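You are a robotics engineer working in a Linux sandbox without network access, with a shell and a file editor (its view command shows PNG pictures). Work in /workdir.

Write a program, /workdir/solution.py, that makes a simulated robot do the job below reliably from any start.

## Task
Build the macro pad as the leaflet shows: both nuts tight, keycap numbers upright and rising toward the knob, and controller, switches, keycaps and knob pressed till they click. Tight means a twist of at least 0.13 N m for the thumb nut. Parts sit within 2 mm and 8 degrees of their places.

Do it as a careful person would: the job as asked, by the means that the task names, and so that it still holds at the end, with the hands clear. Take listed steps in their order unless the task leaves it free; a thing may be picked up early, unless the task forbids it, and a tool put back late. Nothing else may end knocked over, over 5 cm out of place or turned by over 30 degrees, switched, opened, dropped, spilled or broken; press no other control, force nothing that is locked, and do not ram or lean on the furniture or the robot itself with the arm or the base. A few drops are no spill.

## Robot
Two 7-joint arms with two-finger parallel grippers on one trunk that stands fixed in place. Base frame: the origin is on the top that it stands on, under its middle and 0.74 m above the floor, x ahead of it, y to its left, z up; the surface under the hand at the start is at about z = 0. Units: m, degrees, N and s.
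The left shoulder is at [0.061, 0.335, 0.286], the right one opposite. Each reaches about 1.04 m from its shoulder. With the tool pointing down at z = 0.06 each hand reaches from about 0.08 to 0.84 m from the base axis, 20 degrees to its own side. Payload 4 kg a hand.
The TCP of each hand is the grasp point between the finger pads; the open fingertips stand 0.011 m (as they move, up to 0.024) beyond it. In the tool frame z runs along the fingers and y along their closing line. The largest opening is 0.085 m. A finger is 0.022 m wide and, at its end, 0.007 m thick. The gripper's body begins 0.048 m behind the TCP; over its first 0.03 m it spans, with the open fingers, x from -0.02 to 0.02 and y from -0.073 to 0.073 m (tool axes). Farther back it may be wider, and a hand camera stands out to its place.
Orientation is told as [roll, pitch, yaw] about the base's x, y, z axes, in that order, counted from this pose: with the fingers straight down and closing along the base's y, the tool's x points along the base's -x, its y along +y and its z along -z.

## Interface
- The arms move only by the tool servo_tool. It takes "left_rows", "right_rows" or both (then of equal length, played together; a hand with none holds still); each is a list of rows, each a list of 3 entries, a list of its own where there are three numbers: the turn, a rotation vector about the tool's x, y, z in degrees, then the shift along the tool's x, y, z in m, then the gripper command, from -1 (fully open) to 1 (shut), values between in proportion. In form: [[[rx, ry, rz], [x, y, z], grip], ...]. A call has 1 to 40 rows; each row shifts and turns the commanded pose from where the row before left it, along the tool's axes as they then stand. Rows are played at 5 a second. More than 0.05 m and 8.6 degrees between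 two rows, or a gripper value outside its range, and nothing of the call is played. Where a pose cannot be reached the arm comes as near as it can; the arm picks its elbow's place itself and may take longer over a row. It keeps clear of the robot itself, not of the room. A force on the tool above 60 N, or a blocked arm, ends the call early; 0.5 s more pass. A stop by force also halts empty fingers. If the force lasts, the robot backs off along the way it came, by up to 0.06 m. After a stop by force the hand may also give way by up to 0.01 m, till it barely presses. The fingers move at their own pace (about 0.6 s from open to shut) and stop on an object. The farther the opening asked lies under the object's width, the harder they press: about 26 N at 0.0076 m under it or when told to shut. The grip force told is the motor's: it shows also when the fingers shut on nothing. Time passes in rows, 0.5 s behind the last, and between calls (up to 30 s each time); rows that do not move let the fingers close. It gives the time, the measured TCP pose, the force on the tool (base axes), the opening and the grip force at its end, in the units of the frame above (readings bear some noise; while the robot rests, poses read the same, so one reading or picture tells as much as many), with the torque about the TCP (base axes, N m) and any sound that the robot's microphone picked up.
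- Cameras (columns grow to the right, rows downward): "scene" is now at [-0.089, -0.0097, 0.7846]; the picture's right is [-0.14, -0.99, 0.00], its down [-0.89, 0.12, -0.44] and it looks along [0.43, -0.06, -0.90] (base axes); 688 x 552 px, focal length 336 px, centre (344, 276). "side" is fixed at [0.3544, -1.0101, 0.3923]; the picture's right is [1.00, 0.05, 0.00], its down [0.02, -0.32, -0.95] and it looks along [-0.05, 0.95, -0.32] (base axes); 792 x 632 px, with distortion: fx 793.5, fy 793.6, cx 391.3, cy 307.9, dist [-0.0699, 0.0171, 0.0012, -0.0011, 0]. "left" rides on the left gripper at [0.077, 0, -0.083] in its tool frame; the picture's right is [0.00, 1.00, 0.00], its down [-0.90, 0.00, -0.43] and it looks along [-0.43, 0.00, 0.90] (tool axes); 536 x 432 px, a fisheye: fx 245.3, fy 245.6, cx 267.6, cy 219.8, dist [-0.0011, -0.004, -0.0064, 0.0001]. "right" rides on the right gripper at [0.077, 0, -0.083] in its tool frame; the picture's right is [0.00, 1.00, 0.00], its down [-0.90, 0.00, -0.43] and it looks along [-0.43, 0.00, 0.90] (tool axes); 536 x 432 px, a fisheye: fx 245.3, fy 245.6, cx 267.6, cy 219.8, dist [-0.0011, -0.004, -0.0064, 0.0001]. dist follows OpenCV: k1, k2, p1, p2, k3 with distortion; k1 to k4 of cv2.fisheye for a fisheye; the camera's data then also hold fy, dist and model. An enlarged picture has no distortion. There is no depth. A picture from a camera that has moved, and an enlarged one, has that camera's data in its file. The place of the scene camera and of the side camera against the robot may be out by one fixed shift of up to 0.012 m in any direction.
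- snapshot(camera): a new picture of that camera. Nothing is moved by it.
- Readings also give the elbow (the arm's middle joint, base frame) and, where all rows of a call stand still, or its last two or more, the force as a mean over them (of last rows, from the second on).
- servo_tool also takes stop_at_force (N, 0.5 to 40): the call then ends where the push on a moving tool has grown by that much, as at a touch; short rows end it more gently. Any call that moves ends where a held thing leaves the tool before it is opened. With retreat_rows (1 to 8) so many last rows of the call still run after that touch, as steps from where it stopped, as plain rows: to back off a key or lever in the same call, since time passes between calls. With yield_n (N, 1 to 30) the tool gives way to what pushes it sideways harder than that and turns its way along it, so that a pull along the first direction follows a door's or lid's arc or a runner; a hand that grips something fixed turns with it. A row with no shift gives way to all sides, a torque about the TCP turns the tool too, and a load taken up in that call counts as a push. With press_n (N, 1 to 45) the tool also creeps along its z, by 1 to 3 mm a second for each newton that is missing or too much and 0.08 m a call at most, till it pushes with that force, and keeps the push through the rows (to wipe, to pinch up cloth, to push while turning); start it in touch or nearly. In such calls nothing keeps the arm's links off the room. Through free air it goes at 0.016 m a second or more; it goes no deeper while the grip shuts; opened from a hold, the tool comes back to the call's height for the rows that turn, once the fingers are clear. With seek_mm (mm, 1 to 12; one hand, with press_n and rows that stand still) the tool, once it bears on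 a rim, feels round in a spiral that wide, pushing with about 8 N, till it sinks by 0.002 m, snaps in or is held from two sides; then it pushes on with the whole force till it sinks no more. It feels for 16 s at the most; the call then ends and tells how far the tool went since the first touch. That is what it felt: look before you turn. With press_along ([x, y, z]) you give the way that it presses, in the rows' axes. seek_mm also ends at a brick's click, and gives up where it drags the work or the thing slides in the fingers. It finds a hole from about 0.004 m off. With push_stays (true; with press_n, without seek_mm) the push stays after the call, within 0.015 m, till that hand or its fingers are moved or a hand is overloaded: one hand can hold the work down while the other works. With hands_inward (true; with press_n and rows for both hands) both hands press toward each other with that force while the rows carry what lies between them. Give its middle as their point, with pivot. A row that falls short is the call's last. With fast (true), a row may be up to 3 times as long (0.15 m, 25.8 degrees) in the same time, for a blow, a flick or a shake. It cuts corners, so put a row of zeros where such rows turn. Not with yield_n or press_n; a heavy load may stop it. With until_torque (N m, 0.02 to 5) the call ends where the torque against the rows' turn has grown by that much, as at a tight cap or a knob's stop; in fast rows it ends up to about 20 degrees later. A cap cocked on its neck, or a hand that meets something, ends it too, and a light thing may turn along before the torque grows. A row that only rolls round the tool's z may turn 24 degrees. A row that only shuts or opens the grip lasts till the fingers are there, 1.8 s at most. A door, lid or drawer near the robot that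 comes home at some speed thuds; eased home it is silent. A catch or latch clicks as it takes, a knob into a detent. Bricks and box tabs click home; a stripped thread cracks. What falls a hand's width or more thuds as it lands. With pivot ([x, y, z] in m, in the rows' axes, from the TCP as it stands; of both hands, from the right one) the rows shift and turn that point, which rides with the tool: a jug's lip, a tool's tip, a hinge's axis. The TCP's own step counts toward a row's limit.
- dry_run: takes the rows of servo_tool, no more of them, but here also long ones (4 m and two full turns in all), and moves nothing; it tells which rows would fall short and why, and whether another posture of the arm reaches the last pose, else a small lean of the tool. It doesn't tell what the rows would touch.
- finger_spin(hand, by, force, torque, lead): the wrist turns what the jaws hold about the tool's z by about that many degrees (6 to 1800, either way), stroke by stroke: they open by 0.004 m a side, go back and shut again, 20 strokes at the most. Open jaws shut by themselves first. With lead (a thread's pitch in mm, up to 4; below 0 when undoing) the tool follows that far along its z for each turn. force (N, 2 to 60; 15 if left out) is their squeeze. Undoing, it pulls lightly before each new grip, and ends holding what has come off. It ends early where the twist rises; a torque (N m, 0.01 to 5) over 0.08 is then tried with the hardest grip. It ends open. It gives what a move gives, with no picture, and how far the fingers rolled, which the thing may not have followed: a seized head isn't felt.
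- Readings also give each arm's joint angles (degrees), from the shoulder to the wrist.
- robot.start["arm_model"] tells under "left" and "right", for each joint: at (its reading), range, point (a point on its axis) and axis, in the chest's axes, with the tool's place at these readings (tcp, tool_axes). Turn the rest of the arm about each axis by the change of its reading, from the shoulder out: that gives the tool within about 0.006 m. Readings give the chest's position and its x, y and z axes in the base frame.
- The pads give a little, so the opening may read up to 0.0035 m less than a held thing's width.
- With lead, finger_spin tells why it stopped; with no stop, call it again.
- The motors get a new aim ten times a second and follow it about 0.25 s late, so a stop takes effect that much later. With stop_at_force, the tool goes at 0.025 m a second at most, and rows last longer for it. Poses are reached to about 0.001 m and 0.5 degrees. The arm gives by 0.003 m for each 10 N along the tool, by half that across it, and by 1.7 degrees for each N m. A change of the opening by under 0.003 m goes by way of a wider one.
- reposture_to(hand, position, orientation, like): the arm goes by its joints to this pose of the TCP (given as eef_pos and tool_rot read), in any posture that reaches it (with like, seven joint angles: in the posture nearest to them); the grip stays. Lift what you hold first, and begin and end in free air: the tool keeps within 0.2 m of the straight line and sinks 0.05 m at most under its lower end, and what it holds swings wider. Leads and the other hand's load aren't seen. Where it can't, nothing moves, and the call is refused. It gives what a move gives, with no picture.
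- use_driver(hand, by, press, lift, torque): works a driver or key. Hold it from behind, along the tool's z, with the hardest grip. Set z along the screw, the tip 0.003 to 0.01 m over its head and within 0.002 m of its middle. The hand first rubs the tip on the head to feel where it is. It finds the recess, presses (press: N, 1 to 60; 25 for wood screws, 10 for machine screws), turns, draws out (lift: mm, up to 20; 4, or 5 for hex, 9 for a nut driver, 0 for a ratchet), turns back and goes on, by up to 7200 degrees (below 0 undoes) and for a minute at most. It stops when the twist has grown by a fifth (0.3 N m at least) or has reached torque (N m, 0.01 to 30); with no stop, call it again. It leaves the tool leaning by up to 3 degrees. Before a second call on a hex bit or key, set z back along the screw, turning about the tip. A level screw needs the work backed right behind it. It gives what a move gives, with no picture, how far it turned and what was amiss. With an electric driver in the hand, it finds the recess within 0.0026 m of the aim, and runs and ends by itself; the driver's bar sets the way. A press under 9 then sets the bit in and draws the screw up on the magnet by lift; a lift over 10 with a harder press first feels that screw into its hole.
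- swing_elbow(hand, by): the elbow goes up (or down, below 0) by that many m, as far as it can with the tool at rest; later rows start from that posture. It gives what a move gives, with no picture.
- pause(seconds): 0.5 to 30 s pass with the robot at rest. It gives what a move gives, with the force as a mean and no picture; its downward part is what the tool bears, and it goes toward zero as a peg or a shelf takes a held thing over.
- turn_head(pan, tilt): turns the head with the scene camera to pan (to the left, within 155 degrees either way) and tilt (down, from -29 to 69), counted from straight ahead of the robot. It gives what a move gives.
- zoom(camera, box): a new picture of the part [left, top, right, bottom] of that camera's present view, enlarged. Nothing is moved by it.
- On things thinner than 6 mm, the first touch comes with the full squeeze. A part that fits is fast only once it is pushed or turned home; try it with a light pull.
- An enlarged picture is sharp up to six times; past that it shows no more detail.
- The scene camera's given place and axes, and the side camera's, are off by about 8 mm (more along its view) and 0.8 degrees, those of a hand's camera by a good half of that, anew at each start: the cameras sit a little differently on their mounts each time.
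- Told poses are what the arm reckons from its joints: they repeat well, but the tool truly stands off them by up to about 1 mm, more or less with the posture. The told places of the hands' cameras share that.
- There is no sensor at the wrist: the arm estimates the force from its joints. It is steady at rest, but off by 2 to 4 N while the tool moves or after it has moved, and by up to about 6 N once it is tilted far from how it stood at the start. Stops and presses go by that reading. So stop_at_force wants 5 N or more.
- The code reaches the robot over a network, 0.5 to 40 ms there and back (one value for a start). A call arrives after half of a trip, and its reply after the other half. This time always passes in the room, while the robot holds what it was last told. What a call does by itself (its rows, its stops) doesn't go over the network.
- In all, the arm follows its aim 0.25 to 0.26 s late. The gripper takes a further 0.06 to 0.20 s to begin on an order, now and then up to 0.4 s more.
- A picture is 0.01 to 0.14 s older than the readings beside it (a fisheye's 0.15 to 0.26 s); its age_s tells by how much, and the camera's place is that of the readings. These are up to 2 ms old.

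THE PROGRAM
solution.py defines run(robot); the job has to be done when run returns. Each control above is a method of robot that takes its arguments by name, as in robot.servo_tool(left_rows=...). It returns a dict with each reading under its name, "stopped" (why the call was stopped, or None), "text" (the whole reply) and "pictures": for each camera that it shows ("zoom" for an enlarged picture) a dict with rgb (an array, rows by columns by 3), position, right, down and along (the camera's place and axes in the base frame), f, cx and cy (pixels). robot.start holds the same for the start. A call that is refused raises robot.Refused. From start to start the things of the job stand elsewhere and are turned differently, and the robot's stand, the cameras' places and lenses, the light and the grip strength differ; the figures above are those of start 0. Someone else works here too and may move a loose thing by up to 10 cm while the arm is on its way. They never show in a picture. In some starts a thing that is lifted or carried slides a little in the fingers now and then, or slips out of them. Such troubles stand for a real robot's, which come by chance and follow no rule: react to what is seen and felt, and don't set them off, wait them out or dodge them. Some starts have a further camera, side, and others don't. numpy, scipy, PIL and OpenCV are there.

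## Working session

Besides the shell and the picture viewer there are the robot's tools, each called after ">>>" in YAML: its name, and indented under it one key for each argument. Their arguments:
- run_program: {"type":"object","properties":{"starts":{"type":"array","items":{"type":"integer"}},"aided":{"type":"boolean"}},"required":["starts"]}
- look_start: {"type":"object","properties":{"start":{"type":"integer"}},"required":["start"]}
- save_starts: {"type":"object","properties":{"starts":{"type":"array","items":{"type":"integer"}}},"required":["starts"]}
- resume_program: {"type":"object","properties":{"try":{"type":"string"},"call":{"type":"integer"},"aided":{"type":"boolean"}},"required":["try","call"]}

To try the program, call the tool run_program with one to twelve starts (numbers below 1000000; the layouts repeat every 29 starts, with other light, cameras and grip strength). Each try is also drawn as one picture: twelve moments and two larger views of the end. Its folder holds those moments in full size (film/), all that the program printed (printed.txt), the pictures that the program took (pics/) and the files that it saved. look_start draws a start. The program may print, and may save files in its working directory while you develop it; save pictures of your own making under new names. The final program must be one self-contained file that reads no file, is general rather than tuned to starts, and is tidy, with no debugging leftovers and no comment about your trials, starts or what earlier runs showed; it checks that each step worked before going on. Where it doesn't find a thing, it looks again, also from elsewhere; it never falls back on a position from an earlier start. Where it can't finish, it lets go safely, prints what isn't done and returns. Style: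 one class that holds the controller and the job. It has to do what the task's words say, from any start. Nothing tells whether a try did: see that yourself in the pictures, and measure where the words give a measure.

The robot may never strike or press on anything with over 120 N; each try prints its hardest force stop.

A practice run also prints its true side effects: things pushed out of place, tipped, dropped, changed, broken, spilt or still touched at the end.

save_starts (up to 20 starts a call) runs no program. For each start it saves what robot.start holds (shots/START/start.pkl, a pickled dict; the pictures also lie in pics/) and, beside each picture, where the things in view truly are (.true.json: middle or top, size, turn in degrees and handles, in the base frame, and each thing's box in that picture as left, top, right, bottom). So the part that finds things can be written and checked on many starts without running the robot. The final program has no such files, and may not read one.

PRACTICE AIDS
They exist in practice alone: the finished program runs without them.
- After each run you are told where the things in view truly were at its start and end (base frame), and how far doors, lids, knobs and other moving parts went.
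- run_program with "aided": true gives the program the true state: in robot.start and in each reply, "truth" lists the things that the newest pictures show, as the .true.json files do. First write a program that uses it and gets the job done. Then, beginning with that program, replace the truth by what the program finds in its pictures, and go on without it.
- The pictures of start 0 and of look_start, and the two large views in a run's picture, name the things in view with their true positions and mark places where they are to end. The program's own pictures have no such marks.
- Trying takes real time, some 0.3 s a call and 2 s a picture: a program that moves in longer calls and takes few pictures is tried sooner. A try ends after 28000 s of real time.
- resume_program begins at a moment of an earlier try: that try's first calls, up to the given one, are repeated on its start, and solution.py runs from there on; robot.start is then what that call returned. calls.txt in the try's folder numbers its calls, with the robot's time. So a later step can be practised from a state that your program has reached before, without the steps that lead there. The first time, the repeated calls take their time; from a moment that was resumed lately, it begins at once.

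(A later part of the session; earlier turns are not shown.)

```bash
cd /workdir; cat src/p3a_vision.py src/p3b_find.py
```

```text
# ---------------------------------------------------------------- pictures and model fitting

def make_view(picture, pose=None):
    """A pinhole picture with its camera pose (x right, y down, z along) and a smoothed copy."""
    if pose is None:
        pose = camera_pose(picture)
    rgb = np.ascontiguousarray(picture["rgb"][:, :, :3])
    tone = cv2.GaussianBlur(rgb.astype(np.float32), (0, 0), 0.9)
    return Record(rgb=rgb, tone=tone, pose=pose, f=picture["f"], covers=[],
                  centre=np.array([picture["cx"], picture["cy"]]) - 0.5, size=np.array(rgb.shape[1::-1]))


def camera_pose(picture):
    axes = np.array([picture["right"], picture["down"], picture["along"]], float).T
    return frame(Rotation.from_matrix(axes).as_matrix(), picture["position"])


def project(view, points):
    seen = apply(inverse(view.pose), points)
    return seen[..., :2] / np.maximum(seen[..., 2:], 1e-3) * view.f + view.centre


def on_level(view, pixels, z):
    """Where the pixels' rays meet the level plane at height z."""
    flat = (np.asarray(pixels, float) - view.centre) / view.f
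    rays = np.concatenate([flat, np.ones_like(flat[..., :1])], -1) @ view.pose[:3, :3].T
    return view.pose[:3, 3] + rays * (z - view.pose[2, 3]) / np.minimum(rays[..., 2:], -0.05)


def sample(image, pixels):
    pixels = pixels.astype(np.float32)
    return cv2.remap(image, pixels[..., 0], pixels[..., 1], cv2.INTER_LINEAR, borderMode=cv2.BORDER_REPLICATE)


def visible_edges(model, pose, view, most=700):
    """The edge points that the view should show: their indices, pixels and normals in the picture."""
    eye = apply(inverse(pose), view.pose[:3, 3])
    sight = unit(eye - model.points)
    first, second = np.sum(sight * model.first, 1), np.sum(sight * model.second, 1)
    shown = np.where(model.rounded, first * second < 0, np.maximum(first, second) > 0.03)
    pixels = project(view, apply(pose, model.points))
    shown &= ((pixels > 4) & (pixels < view.size - 5)).all(1) & (np.abs(np.sum(sight * model.along, 1)) < 0.97)
    index = np.flatnonzero(shown)
    index = index[np.linspace(0, len(index) - 1, min(len(index), most)).astype(int)]
    index = index[~hidden(model, model.points[index], eye)]
    for cover, place in view.covers:
        back = inverse(place)
        index = index[~hidden(cover, apply(back @ pose, model.points[index]), apply(back, view.pose[:3, 3]))]
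    ahead = project(view, apply(pose, model.points[index] + 0.1 * MM * model.along[index]))
    along = unit(ahead - pixels[index])
    return index, pixels[index], np.c_[-along[:, 1], along[:, 0]]


def nearest_edges(view, pixels, normals, reach):
    """For each point the offset along its normal to the likeliest edge in the picture, and its clearness."""
    steps = np.arange(-int(2.5 * reach) - 3, int(2.5 * reach) + 4)
    line = pixels[:, None] + steps[None, :, None] * normals[:, None]
    side = 1.5 * np.c_[normals[:, 1], -normals[:, 0]][:, None]
    profile = sum(sample(view.tone, line + k * side) for k in (-1, 0, 1)) / 3
    slope = np.linalg.norm(profile[:, 2:] - profile[:, :-2], axis=2) / 2
    before, peak, after = slope[:, :-2], slope[:, 1:-1], slope[:, 2:]
    offset = steps[2:-2] + np.clip((after - before) / (2 * np.maximum(2 * peak - before - after, 1e-6)), -0.5, 0.5)
    faint = 0.045 * (profile[:, 2:-2].mean(2) + 25)
    clear = np.where((peak >= before) & (peak > after), peak ** 2 / (peak ** 2 + faint ** 2), 0.0)
    best = np.argmax(clear * np.exp(-0.5 * (offset / reach) ** 2), axis=1)
    rows = np.arange(len(pixels))
    return offset[rows, best], clear[rows, best]


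def edge_terms(model, pose, view, reach, most=700):
    """Offsets to the picture's edges, their weights, and how they change with a step of the pose."""
    index, pixels, normals = visible_edges(model, pose, view, most)
    if not len(index):
        return np.zeros(0), np.zeros(0), np.zeros((0, 6)), np.zeros((0, 3))
    offset, clear = nearest_edges(view, pixels, normals, reach)
    points = apply(pose, model.points[index])
    seen = apply(inverse(view.pose), points)
    slope = np.c_[normals, -np.sum(normals * seen[:, :2], 1) / seen[:, 2]] * view.f / seen[:, 2:]
    slope = slope @ view.pose[:3, :3].T
    weight = clear * np.exp(-0.5 * (offset / reach) ** 2)
    return offset, weight, np.c_[slope, np.cross(points - pose[:3, 3], slope)], points


def fit(model, pose, views, leeway, reaches=(8, 5, 3, 2, 1.3), axes=np.eye(3)):
    """Pulls the model onto the views' edges. `leeway` is how far off it may be: along the axes (mm) and about them."""
    prior, spread = pose, np.r_[np.multiply(leeway[:3], MM), np.radians(leeway[3:])]
    scaled = np.kron(np.eye(2), axes) / spread
    stiffness = scaled @ scaled.T
    for reach in reaches:
        for _ in range(4):
            matrix, pull = stiffness.copy(), stiffness @ difference(prior, pose)
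            for view in views:
                offset, weight, slopes, _ = edge_terms(model, pose, view, reach)
                weight = weight / (4 * reach ** 2)
                matrix += slopes.T @ (slopes * weight[:, None])
                pull += slopes.T @ (offset * weight)
            step = np.linalg.solve(matrix, pull)
            pose = moved(pose, step)
            if np.abs(step[:3]).max() < 0.01 * MM * reach and np.abs(step[3:]).max() < 0.0005 * reach:
                break
    return pose


def match(model, pose, views, reach=1.5, most=700):
    """The share of the model's visible edges that the views bear out."""
    weights = np.concatenate([edge_terms(model, pose, view, reach, most)[1] for view in views])
    return float(weights.sum() / max(len(weights), 40))


def coarser(view, factor):
    """The view with so many times fewer pixels to a side."""
    tone = cv2.resize(view.tone, None, fx=1 / factor, fy=1 / factor, interpolation=cv2.INTER_AREA)
    return Record(tone=tone, pose=view.pose, f=view.f / factor, covers=view.covers,
                  centre=(view.centre + 0.5) / factor - 0.5, size=np.array(tone.shape[1::-1]))


def search(model, starts, views, leeway, factor, axes=np.eye(3)):
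    """Fits the model from the likeliest of many starts, first in coarser views, and gives the best pose."""
    rough = [coarser(view, factor) for view in views]
    starts = sorted(starts, key=lambda start: -match(model, start, rough, 3, 150))[:20]
    poses = [fit(model, start, rough, leeway, (5, 3, 2, 1.3), axes) for start in starts]
    poses = sorted(poses, key=lambda pose: -match(model, pose, rough))[:5]
    poses = [fit(model, pose, views, leeway, (5, 3, 2, 1.3), axes) for pose in poses]
    return max(poses, key=lambda pose: match(model, pose, views))



# ---------------------------------------------------------------- finding parts by colour
# A tint is log(red / green), log(green / blue) and a little of log(green), less that of the table's wood.

TINTS = {"wood": (0, 0, 0), "brown": (0.11, 0.12, -0.08), "grey": (-0.16, -0.27, 0.04), "dark": (-0.19, -0.3, -0.14),
         "red": (0.66, -0.08, -0.12), "orange": (0.4, 0.4, -0.06), "yellow": (0.05, 0.74, -0.02),
         "green": (-0.76, 0.13, -0.04), "blue": (-0.42, -0.68, -0.08), "purple": (0.15, -0.7, -0.09)}


def add_tints(view):
    logs = np.log(view.tone + 5)
    tint = np.dstack([logs[..., 0] - logs[..., 1], logs[..., 1] - logs[..., 2], 0.18 * logs[..., 1]])
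    few = np.ascontiguousarray(tint[::4, ::4])
    woody = (np.abs(few[..., :2] - (0.2, 0.35)) < (0.17, 0.24)).all(2)
    wood = np.zeros_like(few) + (np.median(few[woody], 0) if woody.any() else np.float32([0.15, 0.28, 0.8]))
    for limit, blur in ((0.14, 20), (0.1, 12), (0.07, 8)):
        near = (np.linalg.norm((few - wood)[..., :2], axis=2) < limit).astype(np.float32)
        total = cv2.GaussianBlur(few * near[..., None], (0, 0), blur) + 0.01 * wood
        wood = total / (cv2.GaussianBlur(near, (0, 0), blur)[..., None] + 0.01)
    view.tint = tint - cv2.resize(wood, tuple(view.size))
    return view


def unlike(tint, colour):
    """From 0 where the tint is that of the colour to 1 where it is quite another."""
    wanted = np.float32(TINTS[colour])
    return np.minimum(np.linalg.norm(tint - wanted, axis=-1) / (0.22 + 0.5 * np.linalg.norm(wanted[:2])), 1)


def gain(tint, colour):
    """How much better the colour explains the tint than the bare table does."""
    return np.minimum(unlike(tint, "wood"), unlike(tint, "brown")) - unlike(tint, colour)


def ground_plan(view, level, cell):
    """The view's tints as from straight above, on a grid of places, and which of these the view shows."""
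    seen = on_level(view, np.array([(0, 0), (0, 1), (1, 0), (1, 1)]) * view.size, level)
    low, high = (np.clip(bound, TABLE_LOW, TABLE_HIGH) for bound in (seen.min(0)[:2], seen.max(0)[:2]))
    x, y = np.meshgrid(*(np.arange(a, b + 2 * cell, cell) for a, b in zip(low, high)), indexing="ij")
    places = np.dstack([x, y, np.full_like(x, level)])
    pixels = project(view, places)
    return Record(places=places, tint=sample(view.tint, pixels), shown=((pixels > 0) & (pixels < view.size - 1)).all(2))


def spots(part, view):
    """Places with a patch of the part's colours and size, each with a score and a heading, the best first."""
    cell = 3 * MM if part.long else 1.5 * MM
    plan = ground_plan(view, 0.01, cell)
    gains = np.max([gain(plan.tint, colour) for colour in part.colours], axis=0) * plan.shown
    gains = np.maximum(gains, 0).astype(np.float32)
    half = np.abs(part.model.corners[:, :2]).max(0) if part.long else np.full(2, np.sqrt(part.area) / 2 * MM)
    steps = np.arange(-int(1.1 * half[0] / cell) - 8, int(1.1 * half[0] / cell) + 9) * cell
    grid = np.stack(np.meshgrid(steps, steps, indexing="ij"), -1)
    headings, scores = range(0, 180, 3) if part.long else [0], []
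    for by in headings:
        beyond = (np.abs(grid @ turn("z", by)[:2, :2]) - half).max(2)
        inner, border = beyond < -1 * MM, (beyond > 3.5 * MM) & (beyond < 10 * MM)
        kernel = inner / inner.sum() - border / border.sum()
        scores.append(cv2.filter2D(gains, -1, kernel.astype(np.float32), borderType=cv2.BORDER_CONSTANT))
    best, which = np.max(scores, 0), np.argmax(scores, 0)
    best *= cv2.erode(np.uint8(plan.shown), np.ones((19, 19), np.uint8), borderValue=0)
    peaks = (best == cv2.dilate(best, np.ones((15, 15), np.uint8))) & (best > 0.13)
    found = [Record(place=plan.places[i, j], score=float(best[i, j]), heading=headings[which[i, j]])
             for i, j in zip(*np.nonzero(peaks))]
    return sorted(found, key=lambda spot: -spot.score)


def window(view, point, half, count):
    """A square part of the view round a point, `half` m to each side, with its gain for each colour."""
    scale = count / 2 / (half * view.f / apply(inverse(view.pose), point)[2])
    corner = project(view, point) - count / 2 / scale
    tint = cv2.warpAffine(view.tint, np.c_[scale * np.eye(2), -scale * corner], (count, count))
    return Record(pose=view.pose, f=view.f * scale, centre=(view.centre - corner) * scale, count=count,
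                  gains=[gain(tint, colour) for colour in TINTS])


def paint(model, pose, view, shape):
    """The number of the colour that the model would show at each pixel; -1 where it has none."""
    canvas = np.full(shape, -1, np.int32)
    eye = apply(inverse(pose), view.pose[:3, 3])
    for piece in sorted((p for p in model.pieces if p.colour), key=lambda p: -abs(p.corners[:, 2].mean() - eye[2])):
        outline = cv2.convexHull(np.int32(8 * project(view, apply(pose, piece.corners))))
        cv2.fillConvexPoly(canvas, outline, list(TINTS).index(piece.colour), cv2.LINE_8, 3)
    return canvas


def colour_fit(part, pose, patch, margin):
    """The pose, slid by up to `margin` pixels to where the part's colours fit the window best, and how well."""
    inner = Record(pose=patch.pose, f=patch.f, centre=patch.centre - margin)
    canvas = paint(part.model, pose, inner, (patch.count - 2 * margin,) * 2)
    scores = np.zeros((2 * margin + 1,) * 2, np.float32)
    for number in np.unique(canvas[canvas >= 0]):
        scores += cv2.matchTemplate(patch.gains[number], np.float32(canvas == number), cv2.TM_CCORR)
    _, total, _, at = cv2.minMaxLoc(scores)
    middle = apply(pose, part.middle)
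    slid = on_level(patch, project(patch, middle) + at - margin, middle[2])
    return Record(pose=shift(*(slid - middle)) @ pose, total=total, share=total / max(np.sum(canvas >= 0), 1))


def recognise(part, spot, wide, close):
    """The part's pose at the spot, from a wide and a close view, and how well the edges bear it out."""
    room = (0.025 if part.long else 0.012)
    patch = window(wide, spot.place, part.radius + room, 200 if part.long else 80)
    margin = int(patch.count / 2 * 0.7 * room / (part.radius + room))
    guesses = []
    for resting in part.restings:
        level = abs(resting[2, 2]) > 0.99
        for by in (0, 180) if part.long else np.arange(0, part.likeness if level else 360, 15):
            pose = raised(turn("z", spot.heading + by) @ resting, 0.008 * part.long)
            middle = apply(pose, part.middle)
            place = on_level(wide, project(wide, spot.place), middle[2])
            guesses.append(colour_fit(part, shift(*(place - middle)) @ pose, patch, margin))
    guesses.sort(key=lambda guess: -guess.total)
    results = []
    for guess in guesses[:8]:
        leeway = (20, 20, 10, 10, 10, 10) if part.long else (5, 5, 2, 4, 4, 15)
        pose = fit(part.model, guess.pose, [close], leeway, (14, 8, 5, 3, 2, 1.3))
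        colours = colour_fit(part, pose, patch, 1)
        edges = match(part.model, pose, [close])
        afloat = 0 if part.long else min(20 * abs(apply(pose, part.model.corners)[:, 2].min()), 0.15)
        results.append(Record(pose=pose, edges=edges, colours=colours.share,
                              score=edges + colours.total / max(guesses[0].total, 1) - afloat))
    return max(results, key=lambda result: result.score)


def read_legend(pose, view):
    """The keycap's pose turned so that its x runs along the writing, and by how much that way wins."""
    steps = np.arange(-5.9, 6, 0.2)
    x, y = np.meshgrid(steps, steps)
    top = np.dstack([x, y, np.full_like(x, 11.7)]) * MM
    letter = (x > -4.35) & (y > -2.43) & (y < 3.24) & ((x < -3.1) | (x < -0.15) & ((y > 2.25) | (abs(y - 0.08) < 0.46)))
    letter = cv2.GaussianBlur(np.float32(letter), (0, 0), 1)[12:50, 4:31]
    scores = []
    for by in range(0, 360, 90):
        face = sample(view.tone, project(view, apply(pose @ turn("z", by), top)))
        ink = np.linalg.norm(face - np.median(face, axis=(0, 1)), axis=2).astype(np.float32)
        scores.append(cv2.matchTemplate(ink[8:54, :35], letter, cv2.TM_CCOEFF_NORMED).max())
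    return pose @ turn("z", 90 * np.argmax(scores)), float(np.diff(np.sort(scores))[-1])


def measure_room(view):
    """Walls, the leaflet and other tall things, as solids, from a view of the whole table."""
    plan = ground_plan(view, 0, 4 * MM)
    x, y = plan.places[..., 0], plan.places[..., 1]
    wood = cv2.morphologyEx(np.uint8((unlike(plan.tint, "wood") < 0.55) & plan.shown), cv2.MORPH_OPEN, np.ones((3, 3)))
    lefts, backs = np.where(wood, y, 0).max(1), np.where(wood, x, 0).max(0)
    left, back = np.percentile(lefts[lefts > 0], 60), np.percentile(backs[backs > 0], 70)
    tall = (wood == 0) & (x > 0.42) & (x < back - 0.02) & (y < left - 0.02) & plan.shown
    tall = cv2.morphologyEx(np.uint8(tall), cv2.MORPH_OPEN, np.ones((22, 22)), borderValue=0)
    count, numbers = cv2.connectedComponents(tall)
    lean = turn("z", -90) @ turn("x", 60)
    sheet = edge_model(placed([solid(None, oblong(213, 152, at=(0, 152)), -2, 0, edges="t")], lean), 4)
    wedge = solid(None, oblong(90, 213, at=(90, 0)), 0, 263, oblong(14, 213, at=(166, 0)))
    solids = [block(-1, 2, left, left + 1, 2), block(back, back + 1, -2, 2, 2)]
    for number in range(1, count):
        patch = numbers == number
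        front = patch & (x < x[patch].min() + 0.07)
        starts = [shift(x[patch].min() + ahead, (y[front].min() + y[front].max()) / 2) for ahead in (0, 0.025, 0.05)]
        poses = [fit(sheet, start, [view], (30, 30, 1, 0.3, 0.3, 10), (12, 8, 5, 3, 2, 1.3)) for start in starts]
        pose = max(poses, key=lambda pose: match(sheet, pose, [view]))
        if match(sheet, pose, [view]) > 0.7:
            solids += placed([wedge], pose)
        else:
            solids.append(block(x[patch].min(), back, y[patch].min(), y[patch].max(), 0.3))
    return solids
```

```bash
cd /workdir; cat src/p4_arm.py src/p6a_robot.py
```

```text
# ---------------------------------------------------------------- the arms

HANDS = ("left", "right")
SIDE = {"left": 1, "right": -1}
UPPER_ARM, FOREARM, WRIST_TO_TCP = 0.4208, 0.3143, 0.3095
JOINT_SIGNS = {"left": np.array([-1, 1, 1, 1, 1, 1, 1]), "right": np.array([1, 1, -1, 1, -1, 1, -1])}
JOINT_LOW = np.array([-170, -120, -170, 14, -170, -112, -168])
JOINT_HIGH = np.array([170, 120, 170, 141, 170, 112, 168])
POINTING_DOWN = turn("y", 180)
FULL_OPENING = 0.085
PARKED = np.array([0, -5, 0, 50, 0, 105, 90.0])
CAMERA = frame(np.array([[0, -0.9026, -0.4304], [1, 0, 0], [0, -0.4304, 0.9026]]), [0.077, 0, -0.083])
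TRAVEL_HEIGHT = 0.1
SEARCH_PLACES = [(0.15, 0.48), (0.15, 0.18), (0.4, 0.45), (0.4, 0.15), (0.0, 0.5), (0.0, 0.16), (0.6, 0.42),
                 (0.15, -0.48), (0.15, -0.18), (0.4, -0.45), (0.4, -0.15), (0.0, -0.5), (0.0, -0.16), (0.6, -0.42)]


def shoulder(hand):
    return np.array([0.06, 0.33 * SIDE[hand], 0.2858])


def skeleton(hand, joints):
    """Elbow, wrist and tool pose at these joint angles."""
    q = joints * JOINT_SIGNS[hand]
    elbow = shift(*shoulder(hand)) @ turn("z", q[0]) @ turn("y", q[1]) @ shift(z=UPPER_ARM)
    wrist = elbow @ turn("z", q[2]) @ turn("y", q[3]) @ shift(z=FOREARM)
    tool = wrist @ turn("z", q[4]) @ turn("y", q[5]) @ turn("z", q[6] + 180) @ shift(z=WRIST_TO_TCP)
    return elbow[:3, 3], wrist[:3, 3], tool


def ball_angles(axes, share):
    """Turns about z, y and z that give the axes: the way with the smaller turns, the last weighed by `share`."""
    first = np.degrees(np.arctan2(axes[1, 2], axes[0, 2]))
    second = np.degrees(np.arccos(np.clip(axes[2, 2], -1, 1)))
    third = np.degrees(np.arctan2(axes[2, 1], -axes[2, 0]))
    if (1 - share) * abs(first) + share * abs(third) > 90:
        return first - np.copysign(180, first), -second, third - np.copysign(180, third)
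    return first, second, third


def posture(hand, tool, swivel):
    """Joint angles for the tool pose, with the elbow swung inward by `swivel` degrees; None if out of range."""
    span = tool[:3, 3] - WRIST_TO_TCP * tool[:3, 2] - shoulder(hand)
    length = np.linalg.norm(span)
    bend = (length ** 2 - UPPER_ARM ** 2 - FOREARM ** 2) / (2 * UPPER_ARM * FOREARM)
    if abs(bend) >= 1:
        return None
    bend = np.degrees(np.arccos(bend))
    lift = np.degrees(np.arccos((length ** 2 + UPPER_ARM ** 2 - FOREARM ** 2) / (2 * length * UPPER_ARM)))
    upper = (turn("z", np.degrees(np.arctan2(span[1], span[0]))) @ turn("y", np.degrees(np.arccos(span[2] / length)))
             @ turn("z", swivel * SIDE[hand]) @ turn("y", -lift))
    rest = inverse(upper @ turn("y", bend)) @ tool @ turn("z", 180)
    joints = np.r_[ball_angles(upper, 0.5), bend, ball_angles(rest, 0.0)] * JOINT_SIGNS[hand]
    return joints if (joints > JOINT_LOW).all() and (joints < JOINT_HIGH).all() else None


def follow(hand, joints, step):
    """The joint angles after a small step of the tool, which the arm shares out with the least motion."""
    tool = skeleton(hand, joints)[2]
    slopes = np.array([difference(skeleton(hand, joints + change)[2], tool) for change in 0.1 * np.eye(7)]).T / 0.1
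    return joints + np.linalg.pinv(slopes) @ step


def robot_solids():
    """The mast with its foot and bracket, and the arms' fixed columns."""
    return [solid(None, ring(49, sides=12), 0, 45), solid(None, ring(40, sides=12), 45, 300),
            block(0, 0.074, -0.021, 0.021, 0.117, 0.087),
            solid(None, ring(25, (-20, 0), 8), 110, 850, ring(70, (-150, 0), 8))] + [
        solid(None, ring(48, shoulder(hand)[:2] / MM, 12), 0, 340) for hand in HANDS]


def hand_balls(opening):
    """Balls (x, y, z, radius) in the tool's frame that fill the hand; the first four are the fingertips."""
    tip, balls = finger_reach(opening), []
    for side in (-1, 1):
        balls[:0] = [(x, side * (opening / 2 + 0.005), tip - 0.008, 0.008) for x in (-0.005, 0.005)]
        balls += [(0, side * (opening / 2 + 0.014), -0.022, 0.016), (0, side * (0.043 + 0.1 * opening), -0.052, 0.021),
                  (0.045, side * 0.025, -0.17, 0.024)]
    return np.array(balls + [(0, 0, -0.06, 0.025), (0, 0, -0.105, 0.038), (0, 0, -0.145, 0.044), (0, 0, -0.195, 0.044),
                             (0, 0, -0.25, 0.044), (0.083, 0, -0.098, 0.018), (0.055, 0, -0.115, 0.012)])


def arm_balls(hand, joints):
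    """Balls in the base frame that fill the arm from the elbow's side of the shoulder to the wrist."""
    elbow, wrist, _ = skeleton(hand, joints)
    upper = np.linspace(shoulder(hand), elbow, 6)[2:]
    return np.vstack([np.c_[upper, np.full(4, 0.062)], np.c_[np.linspace(elbow, wrist, 5)[1:], np.full(4, 0.058)]])


def upright_tool(place, yaw, lean=0.0):
    """The tool pointing down at a place, its camera toward `yaw`; a lean above zero lifts the camera."""
    return shift(*place) @ turn("z", yaw + 180) @ POINTING_DOWN @ turn("y", lean)


def grasps(part, pose, for_seat):
    """Ways to grip the part where it lies: the tool's pose, the part's width, the lean and how well it is held."""
    support = 0.0 if part.long else max(apply(pose, part.model.corners)[:, 2].min(), 0.0)
    across, deep = np.meshgrid(np.arange(-8, 8.1, 2) * MM, np.arange(-12, 6.1, 0.4) * MM, indexing="ij")
    for by, half_width, half_length in part.sides:
        face = pose @ turn("z", by)
        if abs(face[2, 0]) > (0.4 if part.long else 0.15):
            continue
        tip, length = finger_reach(2 * half_width * MM), min(half_length, 11) * MM
        centre = apply(face, [0, 0, part.band.mean()])
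        band = apply(face, [(0, y, z) for y in np.linspace(-length, length, 7) for z in np.linspace(*part.band, 5)])
        for yaw in (heading(face) - 90, heading(face) + 90):
            level = upright_tool(centre, yaw)
            own = np.degrees(np.arctan2(-pose[:3, 2] @ level[:3, 0], -pose[:3, 2] @ level[:3, 2]))
            leans = {round(own + more) for more in (0, 10, -10, 20, -20, 31, -31, 42, -42)} if for_seat else set()
            for lean in sorted(leans or {0, 15, -15, 30, -25, 45, 55}):
                if not -36 <= lean <= 58:
                    continue
                start = upright_tool(centre, yaw, lean) @ shift(z=-tip)
                offsets = np.stack([across, np.zeros_like(across), deep], -1)
                corners = apply(start, offsets[..., None, :] + [(-0.011, 0, tip), (0.011, 0, tip)])
                free = corners[..., 2].min(-1) > support + 0.7 * MM
                if for_seat:
                    free &= apply(inverse(pose), corners)[..., 2].min(-1) > part.lowest
                inside = apply(inverse(start), band) - offsets[..., None, :]
                bite = np.minimum(0.011 - np.abs(inside[..., 0]), tip - inside[..., 2])
                holds = np.clip(bite / (3 * MM), 0, 1).mean(-1) * free
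                for i, j in enumerate(np.argmax(holds + 0.001 * free * deep / MM, axis=1)):
                    if holds[i, j] > 0.03:
                        yield Record(tool=start @ shift(*offsets[i, j]), width=2 * half_width * MM, lean=lean,
                                     kind=(by, yaw, lean), hold=holds[i, j], offset=across[i, j], slant=lean - own)


def crowding(part, pose, tool, opening, view):
    """The share of the fingers' room that the view shows taken up by something other than the part."""
    tip = finger_reach(opening)
    points = apply(tool, [(x, side * (opening / 2 + y * MM), tip - z * MM) for side in (-1, 1)
                          for x in np.linspace(-0.012, 0.012, 7) for y, z in ((0, 0), (4, 0), (8, 0), (15, 8))])
    back = inverse(pose)
    points = points[~hidden(part.model, apply(back, points + 2 * (points - view.pose[:3, 3]) * 0.2),
                            apply(back, view.pose[:3, 3]))]
    tints = sample(view.tint, project(view, points)[None])[0] if len(points) else np.zeros((0, 3))
    taken = np.where(unlike(tints, "brown") < 0.5, 0.4, 1.0) * (unlike(tints, "wood") > 0.55)
    return float(taken.sum() / 56)


class MacroPadBuilder:
    """Controls the robot and does the job."""

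    def __init__(self, robot):
        self.robot, self.reading, self.kit = robot, robot.start, make_kit()
        self.aim = {hand: self.tool(hand) for hand in HANDS}
        self.opening = dict.fromkeys(HANDS, FULL_OPENING)
        self.lenses = {hand: robot.start["pictures"][hand] for hand in HANDS}
        self.mount = {hand: np.eye(4) for hand in HANDS}
        self.held = dict.fromkeys(HANDS)
        self.at_rest = True
        self.furniture = [block(-1, 2, 0.4, 2, 2), block(0.68, 2, -2, 2, 2), block(0.45, 2, -2, 2, 0.2)]
        self.scene_error = np.eye(4)
        self.room = self.pad = self.assembly = None
        self.fitted, self.surveys, self.visited, self.failed_grasps = [], [], [], []
        self.update_room()

    # ------------------------------------------------------------ readings and plain moves

    def call(self, control, **arguments):
        reply = getattr(self.robot, control)(**arguments)
        dev.called(self, control, arguments, reply)  #dev
        if "left_eef_pos" in reply:
            self.reading = reply
        return reply

    def tool(self, hand):
        axes = Rotation.from_euler("xyz", self.reading[f"{hand}_tool_rot"], degrees=True).as_matrix()
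        return frame(axes, self.reading[f"{hand}_eef_pos"]) @ POINTING_DOWN

    def joints(self, hand):
        return np.array(self.reading[f"{hand}_joint angles"])

    def width(self, hand):
        return self.reading[f"{hand}_width"]

    def glide(self, hand, goal, speed=0.12, **options):
        """Moves the tool along a straight line; tells why it stopped early, if it did."""
        start, grip = self.aim[hand], 1 - 2 * self.opening[hand] / FULL_OPENING
        step = difference(goal, start)
        count = int(np.clip(np.ceil(max(np.linalg.norm(step[:3]) * 5 / speed, angle(goal, start) / 7)), 1, 40))
        rows = []
        for i in range(count):
            back = moved(start, step * i / count)[:3, :3].T / count
            rows.append([np.degrees(back @ step[3:]).tolist(), (back @ step[:3]).tolist(), float(grip)])
        stopped = self.call("servo_tool", **{f"{hand}_rows": rows}, **options)["stopped"]
        self.aim[hand], self.at_rest = self.tool(hand) if stopped else goal, False
        return stopped

    def nudge(self, hand, goal):
        """Moves the tool until its readings, which friction keeps a little off the aim, agree with the goal."""
        self.glide(hand, goal, 0.05)
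        for _ in range(3):
            error = difference(goal, self.tool(hand))
            if np.linalg.norm(error[:2]) < 0.45 * MM and abs(error[2]) < MM and np.linalg.norm(error[3:]) < 0.007:
                break
            self.glide(hand, moved(goal, 0.7 * error))
            self.aim[hand] = goal

    def roll(self, hand, degrees, advance=0.0):
        """Turns the tool about its own axis, clockwise as it looks, and moves it that far along the axis."""
        count, grip = int(abs(degrees) / 17) + 1, 1 - 2 * self.opening[hand] / FULL_OPENING
        rows = [[[0, 0, float(degrees / count)], [0, 0, float(advance / count)], float(grip)]] * count
        stopped = self.call("servo_tool", **{f"{hand}_rows": rows})["stopped"]
        self.aim[hand] = self.tool(hand) if stopped else self.aim[hand] @ turn("z", degrees) @ shift(z=advance)
        self.at_rest = False
        return stopped

    def set_opening(self, hand, opening):
        self.opening[hand] = min(opening, FULL_OPENING)
        self.glide(hand, self.aim[hand])

    def reposture(self, hand, goal, joints):
        turned = Rotation.from_matrix((goal @ POINTING_DOWN)[:3, :3]).as_euler("xyz", degrees=True)
        stopped = self.call("reposture_to", hand=hand, position=goal[:3, 3].tolist(), orientation=turned.tolist(),
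                            like=joints.tolist())["stopped"]
        self.aim[hand], self.at_rest = self.tool(hand) if stopped else goal, False
        return stopped

    # ------------------------------------------------------------ keeping clear of things

    def update_room(self):
        self.room = edge_model(robot_solids() + placed(self.furniture, self.scene_error), 1000)

    def clearance(self, hand, joints, tool, opening, load=None):
        """The least gap between the arm, with what it holds, and the room."""
        balls = hand_balls(opening)
        balls[:, :3] = apply(tool, balls[:, :3])
        body = balls[4:]
        least = np.min(body[2:, 2] - body[2:, 3]) - 0.012
        balls = np.vstack([balls, arm_balls(hand, joints)])
        if load is not None:
            corners = apply(tool @ load.pose, load.part.model.corners[:8])
            balls = np.vstack([balls, np.c_[corners, np.zeros(8)]])
        return min(least, np.min(gaps(self.room, balls[:, :3]) - balls[:, 3]))

    def column(self, hand, bottom, opening, rise, load=None):
        """A way down to a tool pose: from travelling height along the tool, and the last `rise` straight down."""
        near = raised(bottom, rise)
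        top = near @ shift(z=max(TRAVEL_HEIGHT - near[2, 3], 0) / near[2, 2])
        best = None
        for swivel in (0, 15, -15, 30, -30, 50):
            poses = (bottom, near, top) if rise else (top,)
            ways = [posture(hand, pose, swivel) for pose in poses]
            if any(way is None for way in ways) or np.ptp(ways, axis=0).max() > 40:
                continue
            gap = min(self.clearance(hand, way, pose, opening, load) for way, pose in zip(ways, poses))
            strain = np.max(np.maximum(JOINT_LOW + 10 - ways, ways - (JOINT_HIGH - 10)), initial=0) / 10
            cost = (0.006 * abs(swivel) + 40 * max(0.02 - gap, 0) + 0.4 * strain + 0.02 * max(22 - abs(ways[0][5]), 0))
            if gap > 0.002 and (best is None or cost < best.cost):
                best = Record(hand=hand, bottom=bottom, near=near, top=top, joints=ways[-1], cost=cost, gap=gap)
            if best is not None and best.cost < 0.1:
                break
        return best

    def path_is_clear(self, hand, start, end):
        opening, load = self.width(hand), self.held[hand]
        gaps_, heights = [], []
        for joints in np.linspace(start, end, int(np.abs(end - start).max() / 6) + 3):
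            tool = skeleton(hand, joints)[2]
            gaps_.append(self.clearance(hand, joints, tool, opening, load))
            ends = [(0, 0, 0.024)] if load is None else apply(load.pose, load.part.model.corners[:8])
            heights.append(apply(tool, ends)[:, 2].min())
        return (min(gaps_) >= min(gaps_[0] - 0.003, gaps_[-1] - 0.003, 0.015)
                and min(heights) >= min(heights[0] - 0.004, heights[-1] - 0.004, 0.065))

    def travel(self, hand, goal, joints):
        """Takes the arm through free air to a posture, by a detour where the direct way is not clear."""
        start = self.joints(hand)
        if np.abs(joints - start).max() < 8 and distance(goal, self.aim[hand]) < 0.06:
            return self.glide(hand, goal) is None
        chance = np.random.default_rng(0)
        detours = [None] + [np.clip((start + joints) / 2 + [0, -10, 0, 0, 0, 5, 0] + chance.normal(size=7)
                                    * [30, 15, 8, 20, 10, 15, 60] * (0.2 + i / 150), JOINT_LOW, JOINT_HIGH)
                            for i in range(300)]
        refusals = 0
        for via in detours:
            legs = [self.joints(hand), joints] if via is None else [self.joints(hand), via, joints]
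            if all(self.path_is_clear(hand, *leg) for leg in zip(legs, legs[1:])):
                try:
                    if via is not None and self.reposture(hand, skeleton(hand, via)[2], via):
                        return False
                    return self.reposture(hand, goal, joints) is None
                except self.robot.Refused as refusal:
                    dev.note("refused", np.round(joints), via, refusal)  #dev
                    refusals += 1
                    if refusals == 3:
                        break
        dev.note("no path", np.round(start), np.round(joints))  #dev
        return False

    def is_parked(self, hand):
        return self.tool(hand)[2, 3] > 0.55

    def park(self, hand):
        if not (self.is_parked(hand) or self.travel(hand, skeleton(hand, PARKED)[2], PARKED) or self.is_parked(hand)):
            raise RuntimeError(f"the {hand} arm finds no way to its parking place")

    def enter(self, column):
        """Goes to the top of a column, with the other arm out of the way."""
        self.park(HANDS[column.hand == "left"])
        return self.travel(column.hand, column.top, column.joints)

    def leave(self, hand, rise=0.025):
        """Goes straight up, and on along the tool to travelling height."""
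        near = raised(self.aim[hand], rise)
        top = near @ shift(z=max(TRAVEL_HEIGHT - near[2, 3], 0) / near[2, 2])
        if tilt(near) < 175:
            self.glide(hand, near, 0.08)
        self.glide(hand, top)

    def effort(self, column):
        """What it costs to get to a column and work there."""
        return column.cost + 0.002 * np.abs(column.joints - self.joints(column.hand)).max()
```

```bash
cd /workdir; cat src/p6b_look.py src/p6c_carry.py
```

```text
    # ------------------------------------------------------------ looking

    def look(self, hand, point, zoom):
        """An enlarged picture from the hand's camera, centred on a point."""
        if not self.at_rest:
            self.call("pause", seconds=0.5)
            self.at_rest = True
        tool, lens = self.tool(hand), self.lenses[hand]
        x, y, z = apply(inverse(tool @ CAMERA @ self.mount[hand]), point)
        size = np.array(lens["rgb"].shape[1::-1])
        half = size / 2 / zoom
        middle = (lens["cx"], lens["cy"]) + lens["f"] * np.arctan2(np.hypot(x, y), z) * unit(np.array([x, y]))
        middle = np.clip(middle, half, size - half)
        box = np.round(np.r_[middle - half, middle + half]).astype(int).tolist()
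        picture = self.call("zoom", camera=hand, box=box)["pictures"]["zoom"]
        view = make_view(picture, camera_pose(picture) @ self.mount[hand])
        view.covers = [(fingers_shape(self.width(hand)), tool)]
        return view

    def calibrate(self, hand):
        """Finds where the hand's camera truly sits, from how it sees the finger pads."""
        self.set_opening(hand, 0.028)
        for _ in range(3):
            self.mount[hand] = np.eye(4)
            view = self.look(hand, apply(self.tool(hand), [0, 0, 0.004]), 3.2)
            view.covers, view.pose = [], inverse(self.tool(hand)) @ view.pose
            pads = pads_shape(self.width(hand))
            offsets = itertools.product(np.arange(-9, 9.1, 1), np.arange(-9, 9.1, 1), (-8, 0, 8))
            starts = [shift(*CAMERA[:3, :3] @ offset * MM) for offset in offsets]
            starts.sort(key=lambda start: -match(pads, start, [view], 5, 120))
            poses = [fit(pads, start, [view], (4, 4, 4, 0.4, 0.4, 0.4), (6, 4, 2, 1.3)) for start in starts[:25]]
            pose = max(poses, key=lambda pose: match(pads, pose, [view]))
            dev.show(f"pads_{hand}", view, [(pads, pose)], match(pads, pose, [view]), difference(pose, np.eye(4))[:3] / MM)  #dev
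            if match(pads, pose, [view]) > 0.6:
                self.mount[hand] = inverse(view.pose) @ inverse(pose) @ view.pose
                return
            self.glide(hand, self.aim[hand] @ turn("z", -20))
        raise RuntimeError(f"the {hand} camera does not make out the fingers")

    def survey(self):
        """Looks over the table with the head's camera; the first time, it also measures the room."""
        for hand in HANDS:
            self.park(hand)
        self.call("turn_head", pan=0, tilt=66)
        self.call("pause", seconds=0.5)
        whole = add_tints(make_view(self.call("snapshot", camera="scene")["pictures"]["scene"]))
        if not self.surveys:
            self.furniture = measure_room(whole)
            self.update_room()
        self.surveys, self.visited = [whole], []
        for x, y in itertools.product((0.14, 0.46), (-0.42, 0, 0.42)):
            corners = project(whole, [(x + a * 0.18, y + b * 0.24, 0) for a in (-1, 1) for b in (-1, 1)])
            box = np.clip(np.r_[corners.min(0), corners.max(0)], 0, np.tile(whole.size, 2)).round().astype(int)
            picture = self.call("zoom", camera="scene", box=box.tolist())["pictures"]["zoom"]
            self.surveys.append(add_tints(make_view(picture)))
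        for view in self.surveys:
            view.pose = self.scene_error @ view.pose

    def in_plain_sight(self, place, view):
        """Whether neither the robot nor the furniture stands between a place and the camera."""
        ray = np.linspace(place, view.pose[:3, 3], 60)[:40]
        return place[0] > -0.08 and gaps(self.room, ray).min() > 0.004

    def sightings(self, part, views, least):
        """Spots in the views where the part may lie, the likeliest first."""
        known = [apply(self.pad @ seat, other.middle) for other, seat in self.fitted if not other.long]
        known += [place for name, place in self.visited if name in (part.name, None)]
        found = []
        for view in views:
            found += [spot for spot in spots(part, view) if spot.score > least and self.in_plain_sight(spot.place, view)]
        result = []
        for spot in sorted(found, key=lambda spot: -spot.score):
            if part.long or all(np.linalg.norm((spot.place - place)[:2]) > 0.017 for place in known):
                known.append(spot.place)
                result.append(spot)
        return result

    def hover(self, place, height, hands):
        """Brings a camera over a place, at about that height, and tells whose it is."""
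        options = []
        for hand, yaw, lean, off in itertools.product(hands, range(0, 360, 30), (0, 20, -20), (10, 35)):
            tool = upright_tool((0, 0, 0), yaw, lean)
            sight = apply(tool @ turn("y", -off), UP)
            tool = shift(*(place - sight * height - apply(tool, CAMERA[:3, 3]))) @ tool
            column = self.column(hand, tool, self.width(hand), 0, self.held[hand])
            if column is not None:
                cost = self.effort(column) + 0.01 * (abs(lean) + abs(off - lean - 10)) + 1.5 * hands.index(hand)
                options.append((cost, column))
        for _, column in sorted(options, key=lambda option: option[0])[:3]:
            if self.enter(column):
                return column.hand
        return None

    def hands_for(self, *places):
        """Both hands, first the one that reaches the places more easily."""
        def trouble(hand):
            spans = [np.linalg.norm((place - shoulder(hand))[:2]) for place in places]
            return sum(max(0.27 - span, 0) + 2 * max(span - 0.68, 0) + 0.02 * span for span in spans) \
                + 0.01 * self.is_parked(hand)
        return sorted(HANDS, key=trouble)

    def inspect(self, part, place, hands):
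        """Looks for the part at a place, and round it; gives its pose and the wide view, or None."""
        hand = self.hover(place, 0.33 if part.long else 0.2, hands)
        if hand is None:
            return None
        wide = add_tints(self.look(hand, place, 2))
        self.surveys.append(wide)
        options = self.sightings(part, [wide], 0.25)
        options.sort(key=lambda spot: 4 * np.linalg.norm(spot.place - place) - spot.score)
        for spot in options[:3]:
            if np.linalg.norm(spot.place - place) > 0.14:
                continue
            close = wide if part.long else self.look(hand, spot.place, 6)
            found = recognise(part, spot, wide, close)
            dev.show(part.name, close, [(part.model, found.pose)], found.edges, found.colours, spot.score, dev.pp(found.pose))  #dev
            if found.edges > part.clear and found.colours > 0.25:
                found.view, found.hand, found.read = wide, hand, False
                if part.legend and tilt(found.pose) < 45:
                    found.pose, lead = read_legend(found.pose, close)
                    dev.note("legend", lead, dev.pp(found.pose))  #dev
                    found.read = lead > 0.1
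                return found
            self.visited.append((part.name, spot.place))
        return None

    def find(self, part, near=None, seat=None):
        """Finds the part: near where it last was, where the pictures show its colour, then from place to place."""
        def try_at(place):
            found = self.inspect(part, place, self.hands_for(place, place if seat is None else seat[:3, 3]))
            self.visited += [] if found else [(part.name, place)]
            return found

        def try_sightings(views, least, most):
            for _ in range(most):
                options = self.sightings(part, views, least)
                if part.long:
                    tried = [place for name, place in self.visited if name == part.name]
                    options = [spot for spot in options
                               if all(np.linalg.norm(spot.place - place) > 0.03 for place in tried)]
                if not options:
                    return None
                found = try_at(options[0].place)
                if found:
                    return found
            return None

        found = near is not None and try_at(np.r_[near[:2], 0.01])
        found = found or try_sightings(self.surveys[:1] if part.long else self.surveys[1:7], part.faint, 3)
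        if not found:
            self.survey()
            found = try_sightings(self.surveys[:1] if part.long else self.surveys[1:7], part.faint, 3)
        for x, y in () if found else SEARCH_PLACES:
            place = np.array([x, y, 0.01])
            hand = self.hover(place, 0.34, self.hands_for(place))
            found = hand and try_sightings([add_tints(self.look(hand, place, 2))], 0.8 * part.faint, 2)
            if found:
                break
        if not found:
            raise RuntimeError(f"the {part.name} is nowhere to be seen")
        return found

    # ------------------------------------------------------------ planning

    def known_column(self, memo, hand, bottom, opening, rise, load=None):
        """As `column`, but tool poses that differ by only a few mm share one answer."""
        key = (hand, load is None, *np.round(bottom[:3, :3].ravel() * 30), *np.round(bottom[:3, 3] * 3))
        if key not in memo:
            memo[key] = self.column(hand, bottom, opening, rise, load)
        return memo[key]

    def seating(self, hand, load, seat, memo=None, after=None):
        """The best way to bring a held part to its seat: the column, the part's turn, and where to let go."""
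        part, best = load.part, None
        fingers = fingers_shape(load.width + 4 * MM).points
        fingers = fingers[fingers[:, 2] > -0.005]
        for by in [0] if part.legend else np.arange(0, 360, part.likeness):
            tool = seat @ turn("z", by) @ inverse(load.pose)
            if tilt(tool) < (177 if part is self.kit.nut else 130):
                continue
            arguments = hand, self.pad @ tool, load.width, part.entry + 0.009, load
            column = self.column(*arguments) if memo is None else self.known_column(memo, *arguments)
            if column is None:
                continue
            cost = column.cost + 0.002 * np.abs(column.joints - (self.joints(hand) if after is None else after)).max()
            if best is not None and cost >= best.cost:
                continue
            for height in np.arange(0, part.slack + 0.1 * MM, 0.5 * MM):
                gap = gaps(self.assembly, apply(raised(tool, height), fingers)).min()
                if gap > 0.3 * MM:
                    beside = gaps(self.assembly, apply(raised(tool, height + 1.5 * MM), fingers)).min()
                    cost += 0.3 * max(1.5 - beside / MM, 0)
                    if best is None or cost < best.cost:
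                        best = Record(column=column, target=seat @ turn("z", by), height=height, cost=cost)
                    break
        return best

    def plan_grasp(self, part, found, seat):
        """The best grip on a part; with a seat, one from which it can be set in without being put down."""
        options = list(grasps(part, found.pose, seat is not None))
        if part is self.kit.nut and seat is not None:
            options = [grasp for grasp in options if abs(grasp.lean) < 2 and abs(grasp.offset) < MM]
        if not options:
            return None
        firmest = max(grasp.hold for grasp in options)
        for grasp in options:
            grasp.opening = grasp.width + (0.014 if part.long else 0.009)
            grasp.cost = (2 * (1 - grasp.hold / firmest) + 0.03 * abs(grasp.offset) / MM + 0.02 * max(-grasp.lean, 0)
                          + 0.005 * abs(grasp.lean) + 4 * crowding(part, found.pose, grasp.tool, grasp.opening, found.view))
            if seat is not None:
                grasp.cost += 0.02 * abs(grasp.slant) + 0.02 * max(-grasp.slant, 0)
            else:
                grasp.cost += 0.03 * self.righted(part, inverse(grasp.tool) @ found.pose)[0][0]
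            grasp.cost += 1.5 * sum(np.linalg.norm(grasp.tool - tool) < 0.3 for tool in self.failed_grasps)
        memo, best = {}, None
        for grasp in sorted(options, key=lambda grasp: grasp.cost):
            if best is not None and grasp.cost + 0.1 > best.cost:
                break
            load = Record(part=part, pose=inverse(grasp.tool) @ found.pose, width=grasp.width, clear=found.edges)
            for hand in HANDS:
                column = self.known_column(memo, hand, grasp.tool, grasp.opening, 0.025)
                if column is None:
                    continue
                cost = grasp.cost + self.effort(column) + 0.2 * (hand != found.hand)
                if best is not None and cost >= best.cost:
                    continue
                way = Record(cost=0) if seat is None else self.seating(hand, load, seat, memo, column.joints)
                if way is not None and (best is None or cost + way.cost < best.cost):
                    exact = self.column(hand, grasp.tool, grasp.opening, 0.025)
                    best = Record(grasp=grasp, column=exact, load=load, cost=cost + way.cost) if exact else best
        return best

    def righted(self, part, grip):
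        """The tool's leans for putting a held part down, with how far from lying well it then is; the best first."""
        calm = 31.3 if part is self.kit.switch else 0
        return sorted((abs(tilt(upright_tool((0, 0, 0), 0, lean) @ grip) - calm) + 0.02 * abs(lean), lean)
                      for lean in range(-36, 59, 2))

    # ------------------------------------------------------------ picking up and putting down

    def holds(self, hand):
        """Whether the fingers, by their opening, still hold their part."""
        if self.held[hand] and self.width(hand) < 0.55 * self.held[hand].width:
            self.held[hand] = None
        return self.held[hand] is not None

    def look_at_held(self, hand):
        load = self.held[hand]
        pose, part = self.tool(hand) @ load.pose, load.part
        if part.long:
            return [self.look(hand, apply(self.tool(hand), (x, 0, 0.02)), 3) for x in (0.085, 0)]
        return [self.look(hand, apply(pose, part.middle), 6)]

    def measure_held(self, hand, views=None):
        """Measures the held part anew, for it may have slid or swung between the pads; tells whether it could."""
        if not self.holds(hand):
            return False
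        load, views = self.held[hand], views or self.look_at_held(hand)
        part, tool = load.part, self.tool(hand)
        leeway = (5, 1, 4, 4, 6, 1) if part.long else (3, 0.6, 3, 2, 10, 2)
        best = fit(part.model, tool @ load.pose, views, np.multiply(leeway, (0.4, 1, 0.2, 0.5, 0.4, 1)), (12, 8, 5, 3, 2, 1.3), tool[:3, :3])
        if match(part.model, best, views) < max(part.clear, 0.85 * load.clear):
            pivot = shift(*apply(load.pose, [0, 0, part.band.mean()]))
            slides, swings = (range(-24, 25, 4), range(-33, 34, 3)) if part.long else (range(-8, 9, 2), range(-48, 49, 12))
            starts = [tool @ shift(x * MM, 0, z * MM) @ pivot @ turn("y", by) @ inverse(pivot) @ load.pose
                      for x, by, z in itertools.product(slides, swings, (-3, 0, 3, 6))]
            other = search(part.model, starts, views, leeway, 4, tool[:3, :3])
            best = max(best, other, key=lambda pose: match(part.model, pose, views))
        clear = match(part.model, best, views)
        change = difference(inverse(tool) @ best, load.pose)  #dev
        dev.show("held", views[0], [(part.model, best)], clear, change[:3] / MM, np.degrees(change[3:]), self.width(hand))  #dev
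        if clear > 0.8 * part.clear:
            load.pose, load.clear = inverse(tool) @ best, clear
        return clear > 0.8 * part.clear

    def look_again(self, hand, part, found):
        """The part's pose as seen from just above it; None if it is no longer there."""
        view = self.look(hand, apply(found.pose, part.middle), 2.2 if part.long else 6)
        if part.long:
            pose = fit(part.model, found.pose, [view], (3, 3, 3, 2, 2, 2))
        else:
            starts = [shift(*np.multiply(step, 2 * MM)) @ found.pose
                      for step in itertools.product(range(-2, 3), range(-2, 3), range(-1, 2))]
            pose = search(part.model, starts, [view], (2, 2, 1, 1, 1, 3), 4)
        dev.show("close", view, [(part.model, pose)], match(part.model, pose, [view]), dev.pp(pose))  #dev
        return pose if match(part.model, pose, [view]) > part.clear else None

    def pick_up(self, part, found, plan):
        """Takes a second, close look at the part, grips it and lifts it; tells whether it is in the hand."""
        grasp, column, load = plan.grasp, plan.column, plan.load
        hand = column.hand
        dev.note("grasp", hand, grasp.kind, grasp.offset, grasp.hold, grasp.cost, plan.cost, column.gap, np.round(column.joints))  #dev
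        if not self.enter(column):
            self.failed_grasps.append(grasp.tool)
            return False
        self.opening[hand] = grasp.opening
        self.glide(hand, column.near, 0.08)
        pose = self.look_again(hand, part, found)
        if pose is None:
            self.leave(hand, 0)
            return False
        centre = apply(inverse(found.pose), apply(grasp.tool, [0, 0, finger_reach(grasp.width)]))
        turned = np.degrees(difference(pose, found.pose)[5])
        goal = shift(*apply(pose, centre)) @ turn("z", turned) @ shift(*-apply(found.pose, centre)) @ grasp.tool
        on_table = apply(pose, [0, 0, part.band[1]])[2] < 4 * MM or part.long and tilt(pose) > 3
        self.nudge(hand, raised(goal, 0.012))
        stopped = self.glide(hand, raised(goal, -4 * MM * on_table), 0.012, stop_at_force=6)
        short = self.tool(hand)[2, 3] - goal[2, 3]
        dev.note("down", stopped, difference(self.tool(hand), goal)[:3] / MM, self.reading[f"{hand}_wrist_force"])  #dev
        if stopped and short > max(part.band[1] - part.lowest - 1.5 * MM, 2 * MM):
            self.failed_grasps.append(grasp.tool)
            self.leave(hand)
            return False
        self.set_opening(hand, 0)
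        load.pose = inverse(self.tool(hand)) @ pose
        load.pose[1, 3] -= apply(load.pose, [0, 0, part.band.mean()])[1]
        self.held[hand] = load
        dev.note("shut", self.width(hand), self.reading[f"{hand}_grasp_force"], self.reading[f"{hand}_wrist_force"])  #dev
        self.glide(hand, raised(self.aim[hand], 0.012), 0.04)
        self.leave(hand, 0.013)
        self.measure_held(hand)
        if not self.holds(hand):
            self.failed_grasps.append(grasp.tool)
        return self.holds(hand)

    def let_go(self, hand):
        self.set_opening(hand, self.width(hand) + 7 * MM)
        self.held[hand] = None

    def put_down(self, hand):
        """Lays the held part on a free stretch of the table, as upright as can be; tells where."""
        load = self.held[hand]
        part = load.part
        plan = ground_plan(self.surveys[0], 0, 4 * MM)
        bare = np.uint8((unlike(plan.tint, "wood") < 0.5) & plan.shown)
        room = cv2.distanceTransform(bare, cv2.DIST_L2, 3) * 4 * MM
        corner, outline = plan.places[0, 0, :2], apply(load.pose, part.model.points[::7])
        places = plan.places[::5, ::5][room[::5, ::5] > 0.025]
        merit = np.linalg.norm(places - (0.33, 0, 0), axis=1) - 3 * np.minimum(room[::5, ::5][room[::5, ::5] > 0.025], 0.06)
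        for (_, lean), place in itertools.product(self.righted(part, load.pose)[:30:6], places[np.argsort(merit)][:150]):
            columns = []
            for yaw in range(0, 360, 30):
                tool = upright_tool(place, yaw, lean)
                tips = [(x, 0, finger_reach(load.width)) for x in (-0.011, 0.011)]
                tool = raised(tool, 0.3 * MM - apply(tool, np.vstack([apply(load.pose, part.model.corners), tips]))[:, 2].min())
                cells = np.clip(((apply(tool, outline)[:, :2] - corner) / (4 * MM)).astype(int), 0, np.array(room.shape) - 1)
                if room[tuple(cells.T)].min() > 0.012:
                    columns.append(self.column(hand, tool, load.width + 0.01, 0.025, load))
            columns = sorted((column for column in columns if column), key=self.effort)
            if columns and self.enter(columns[0]):
                self.glide(hand, columns[0].near, 0.08)
                self.glide(hand, raised(columns[0].bottom, -1 * MM), 0.015, stop_at_force=6)
                self.let_go(hand)
                self.leave(hand)
                return place
        raise RuntimeError(f"there is no free place to put the {part.name} down")
```

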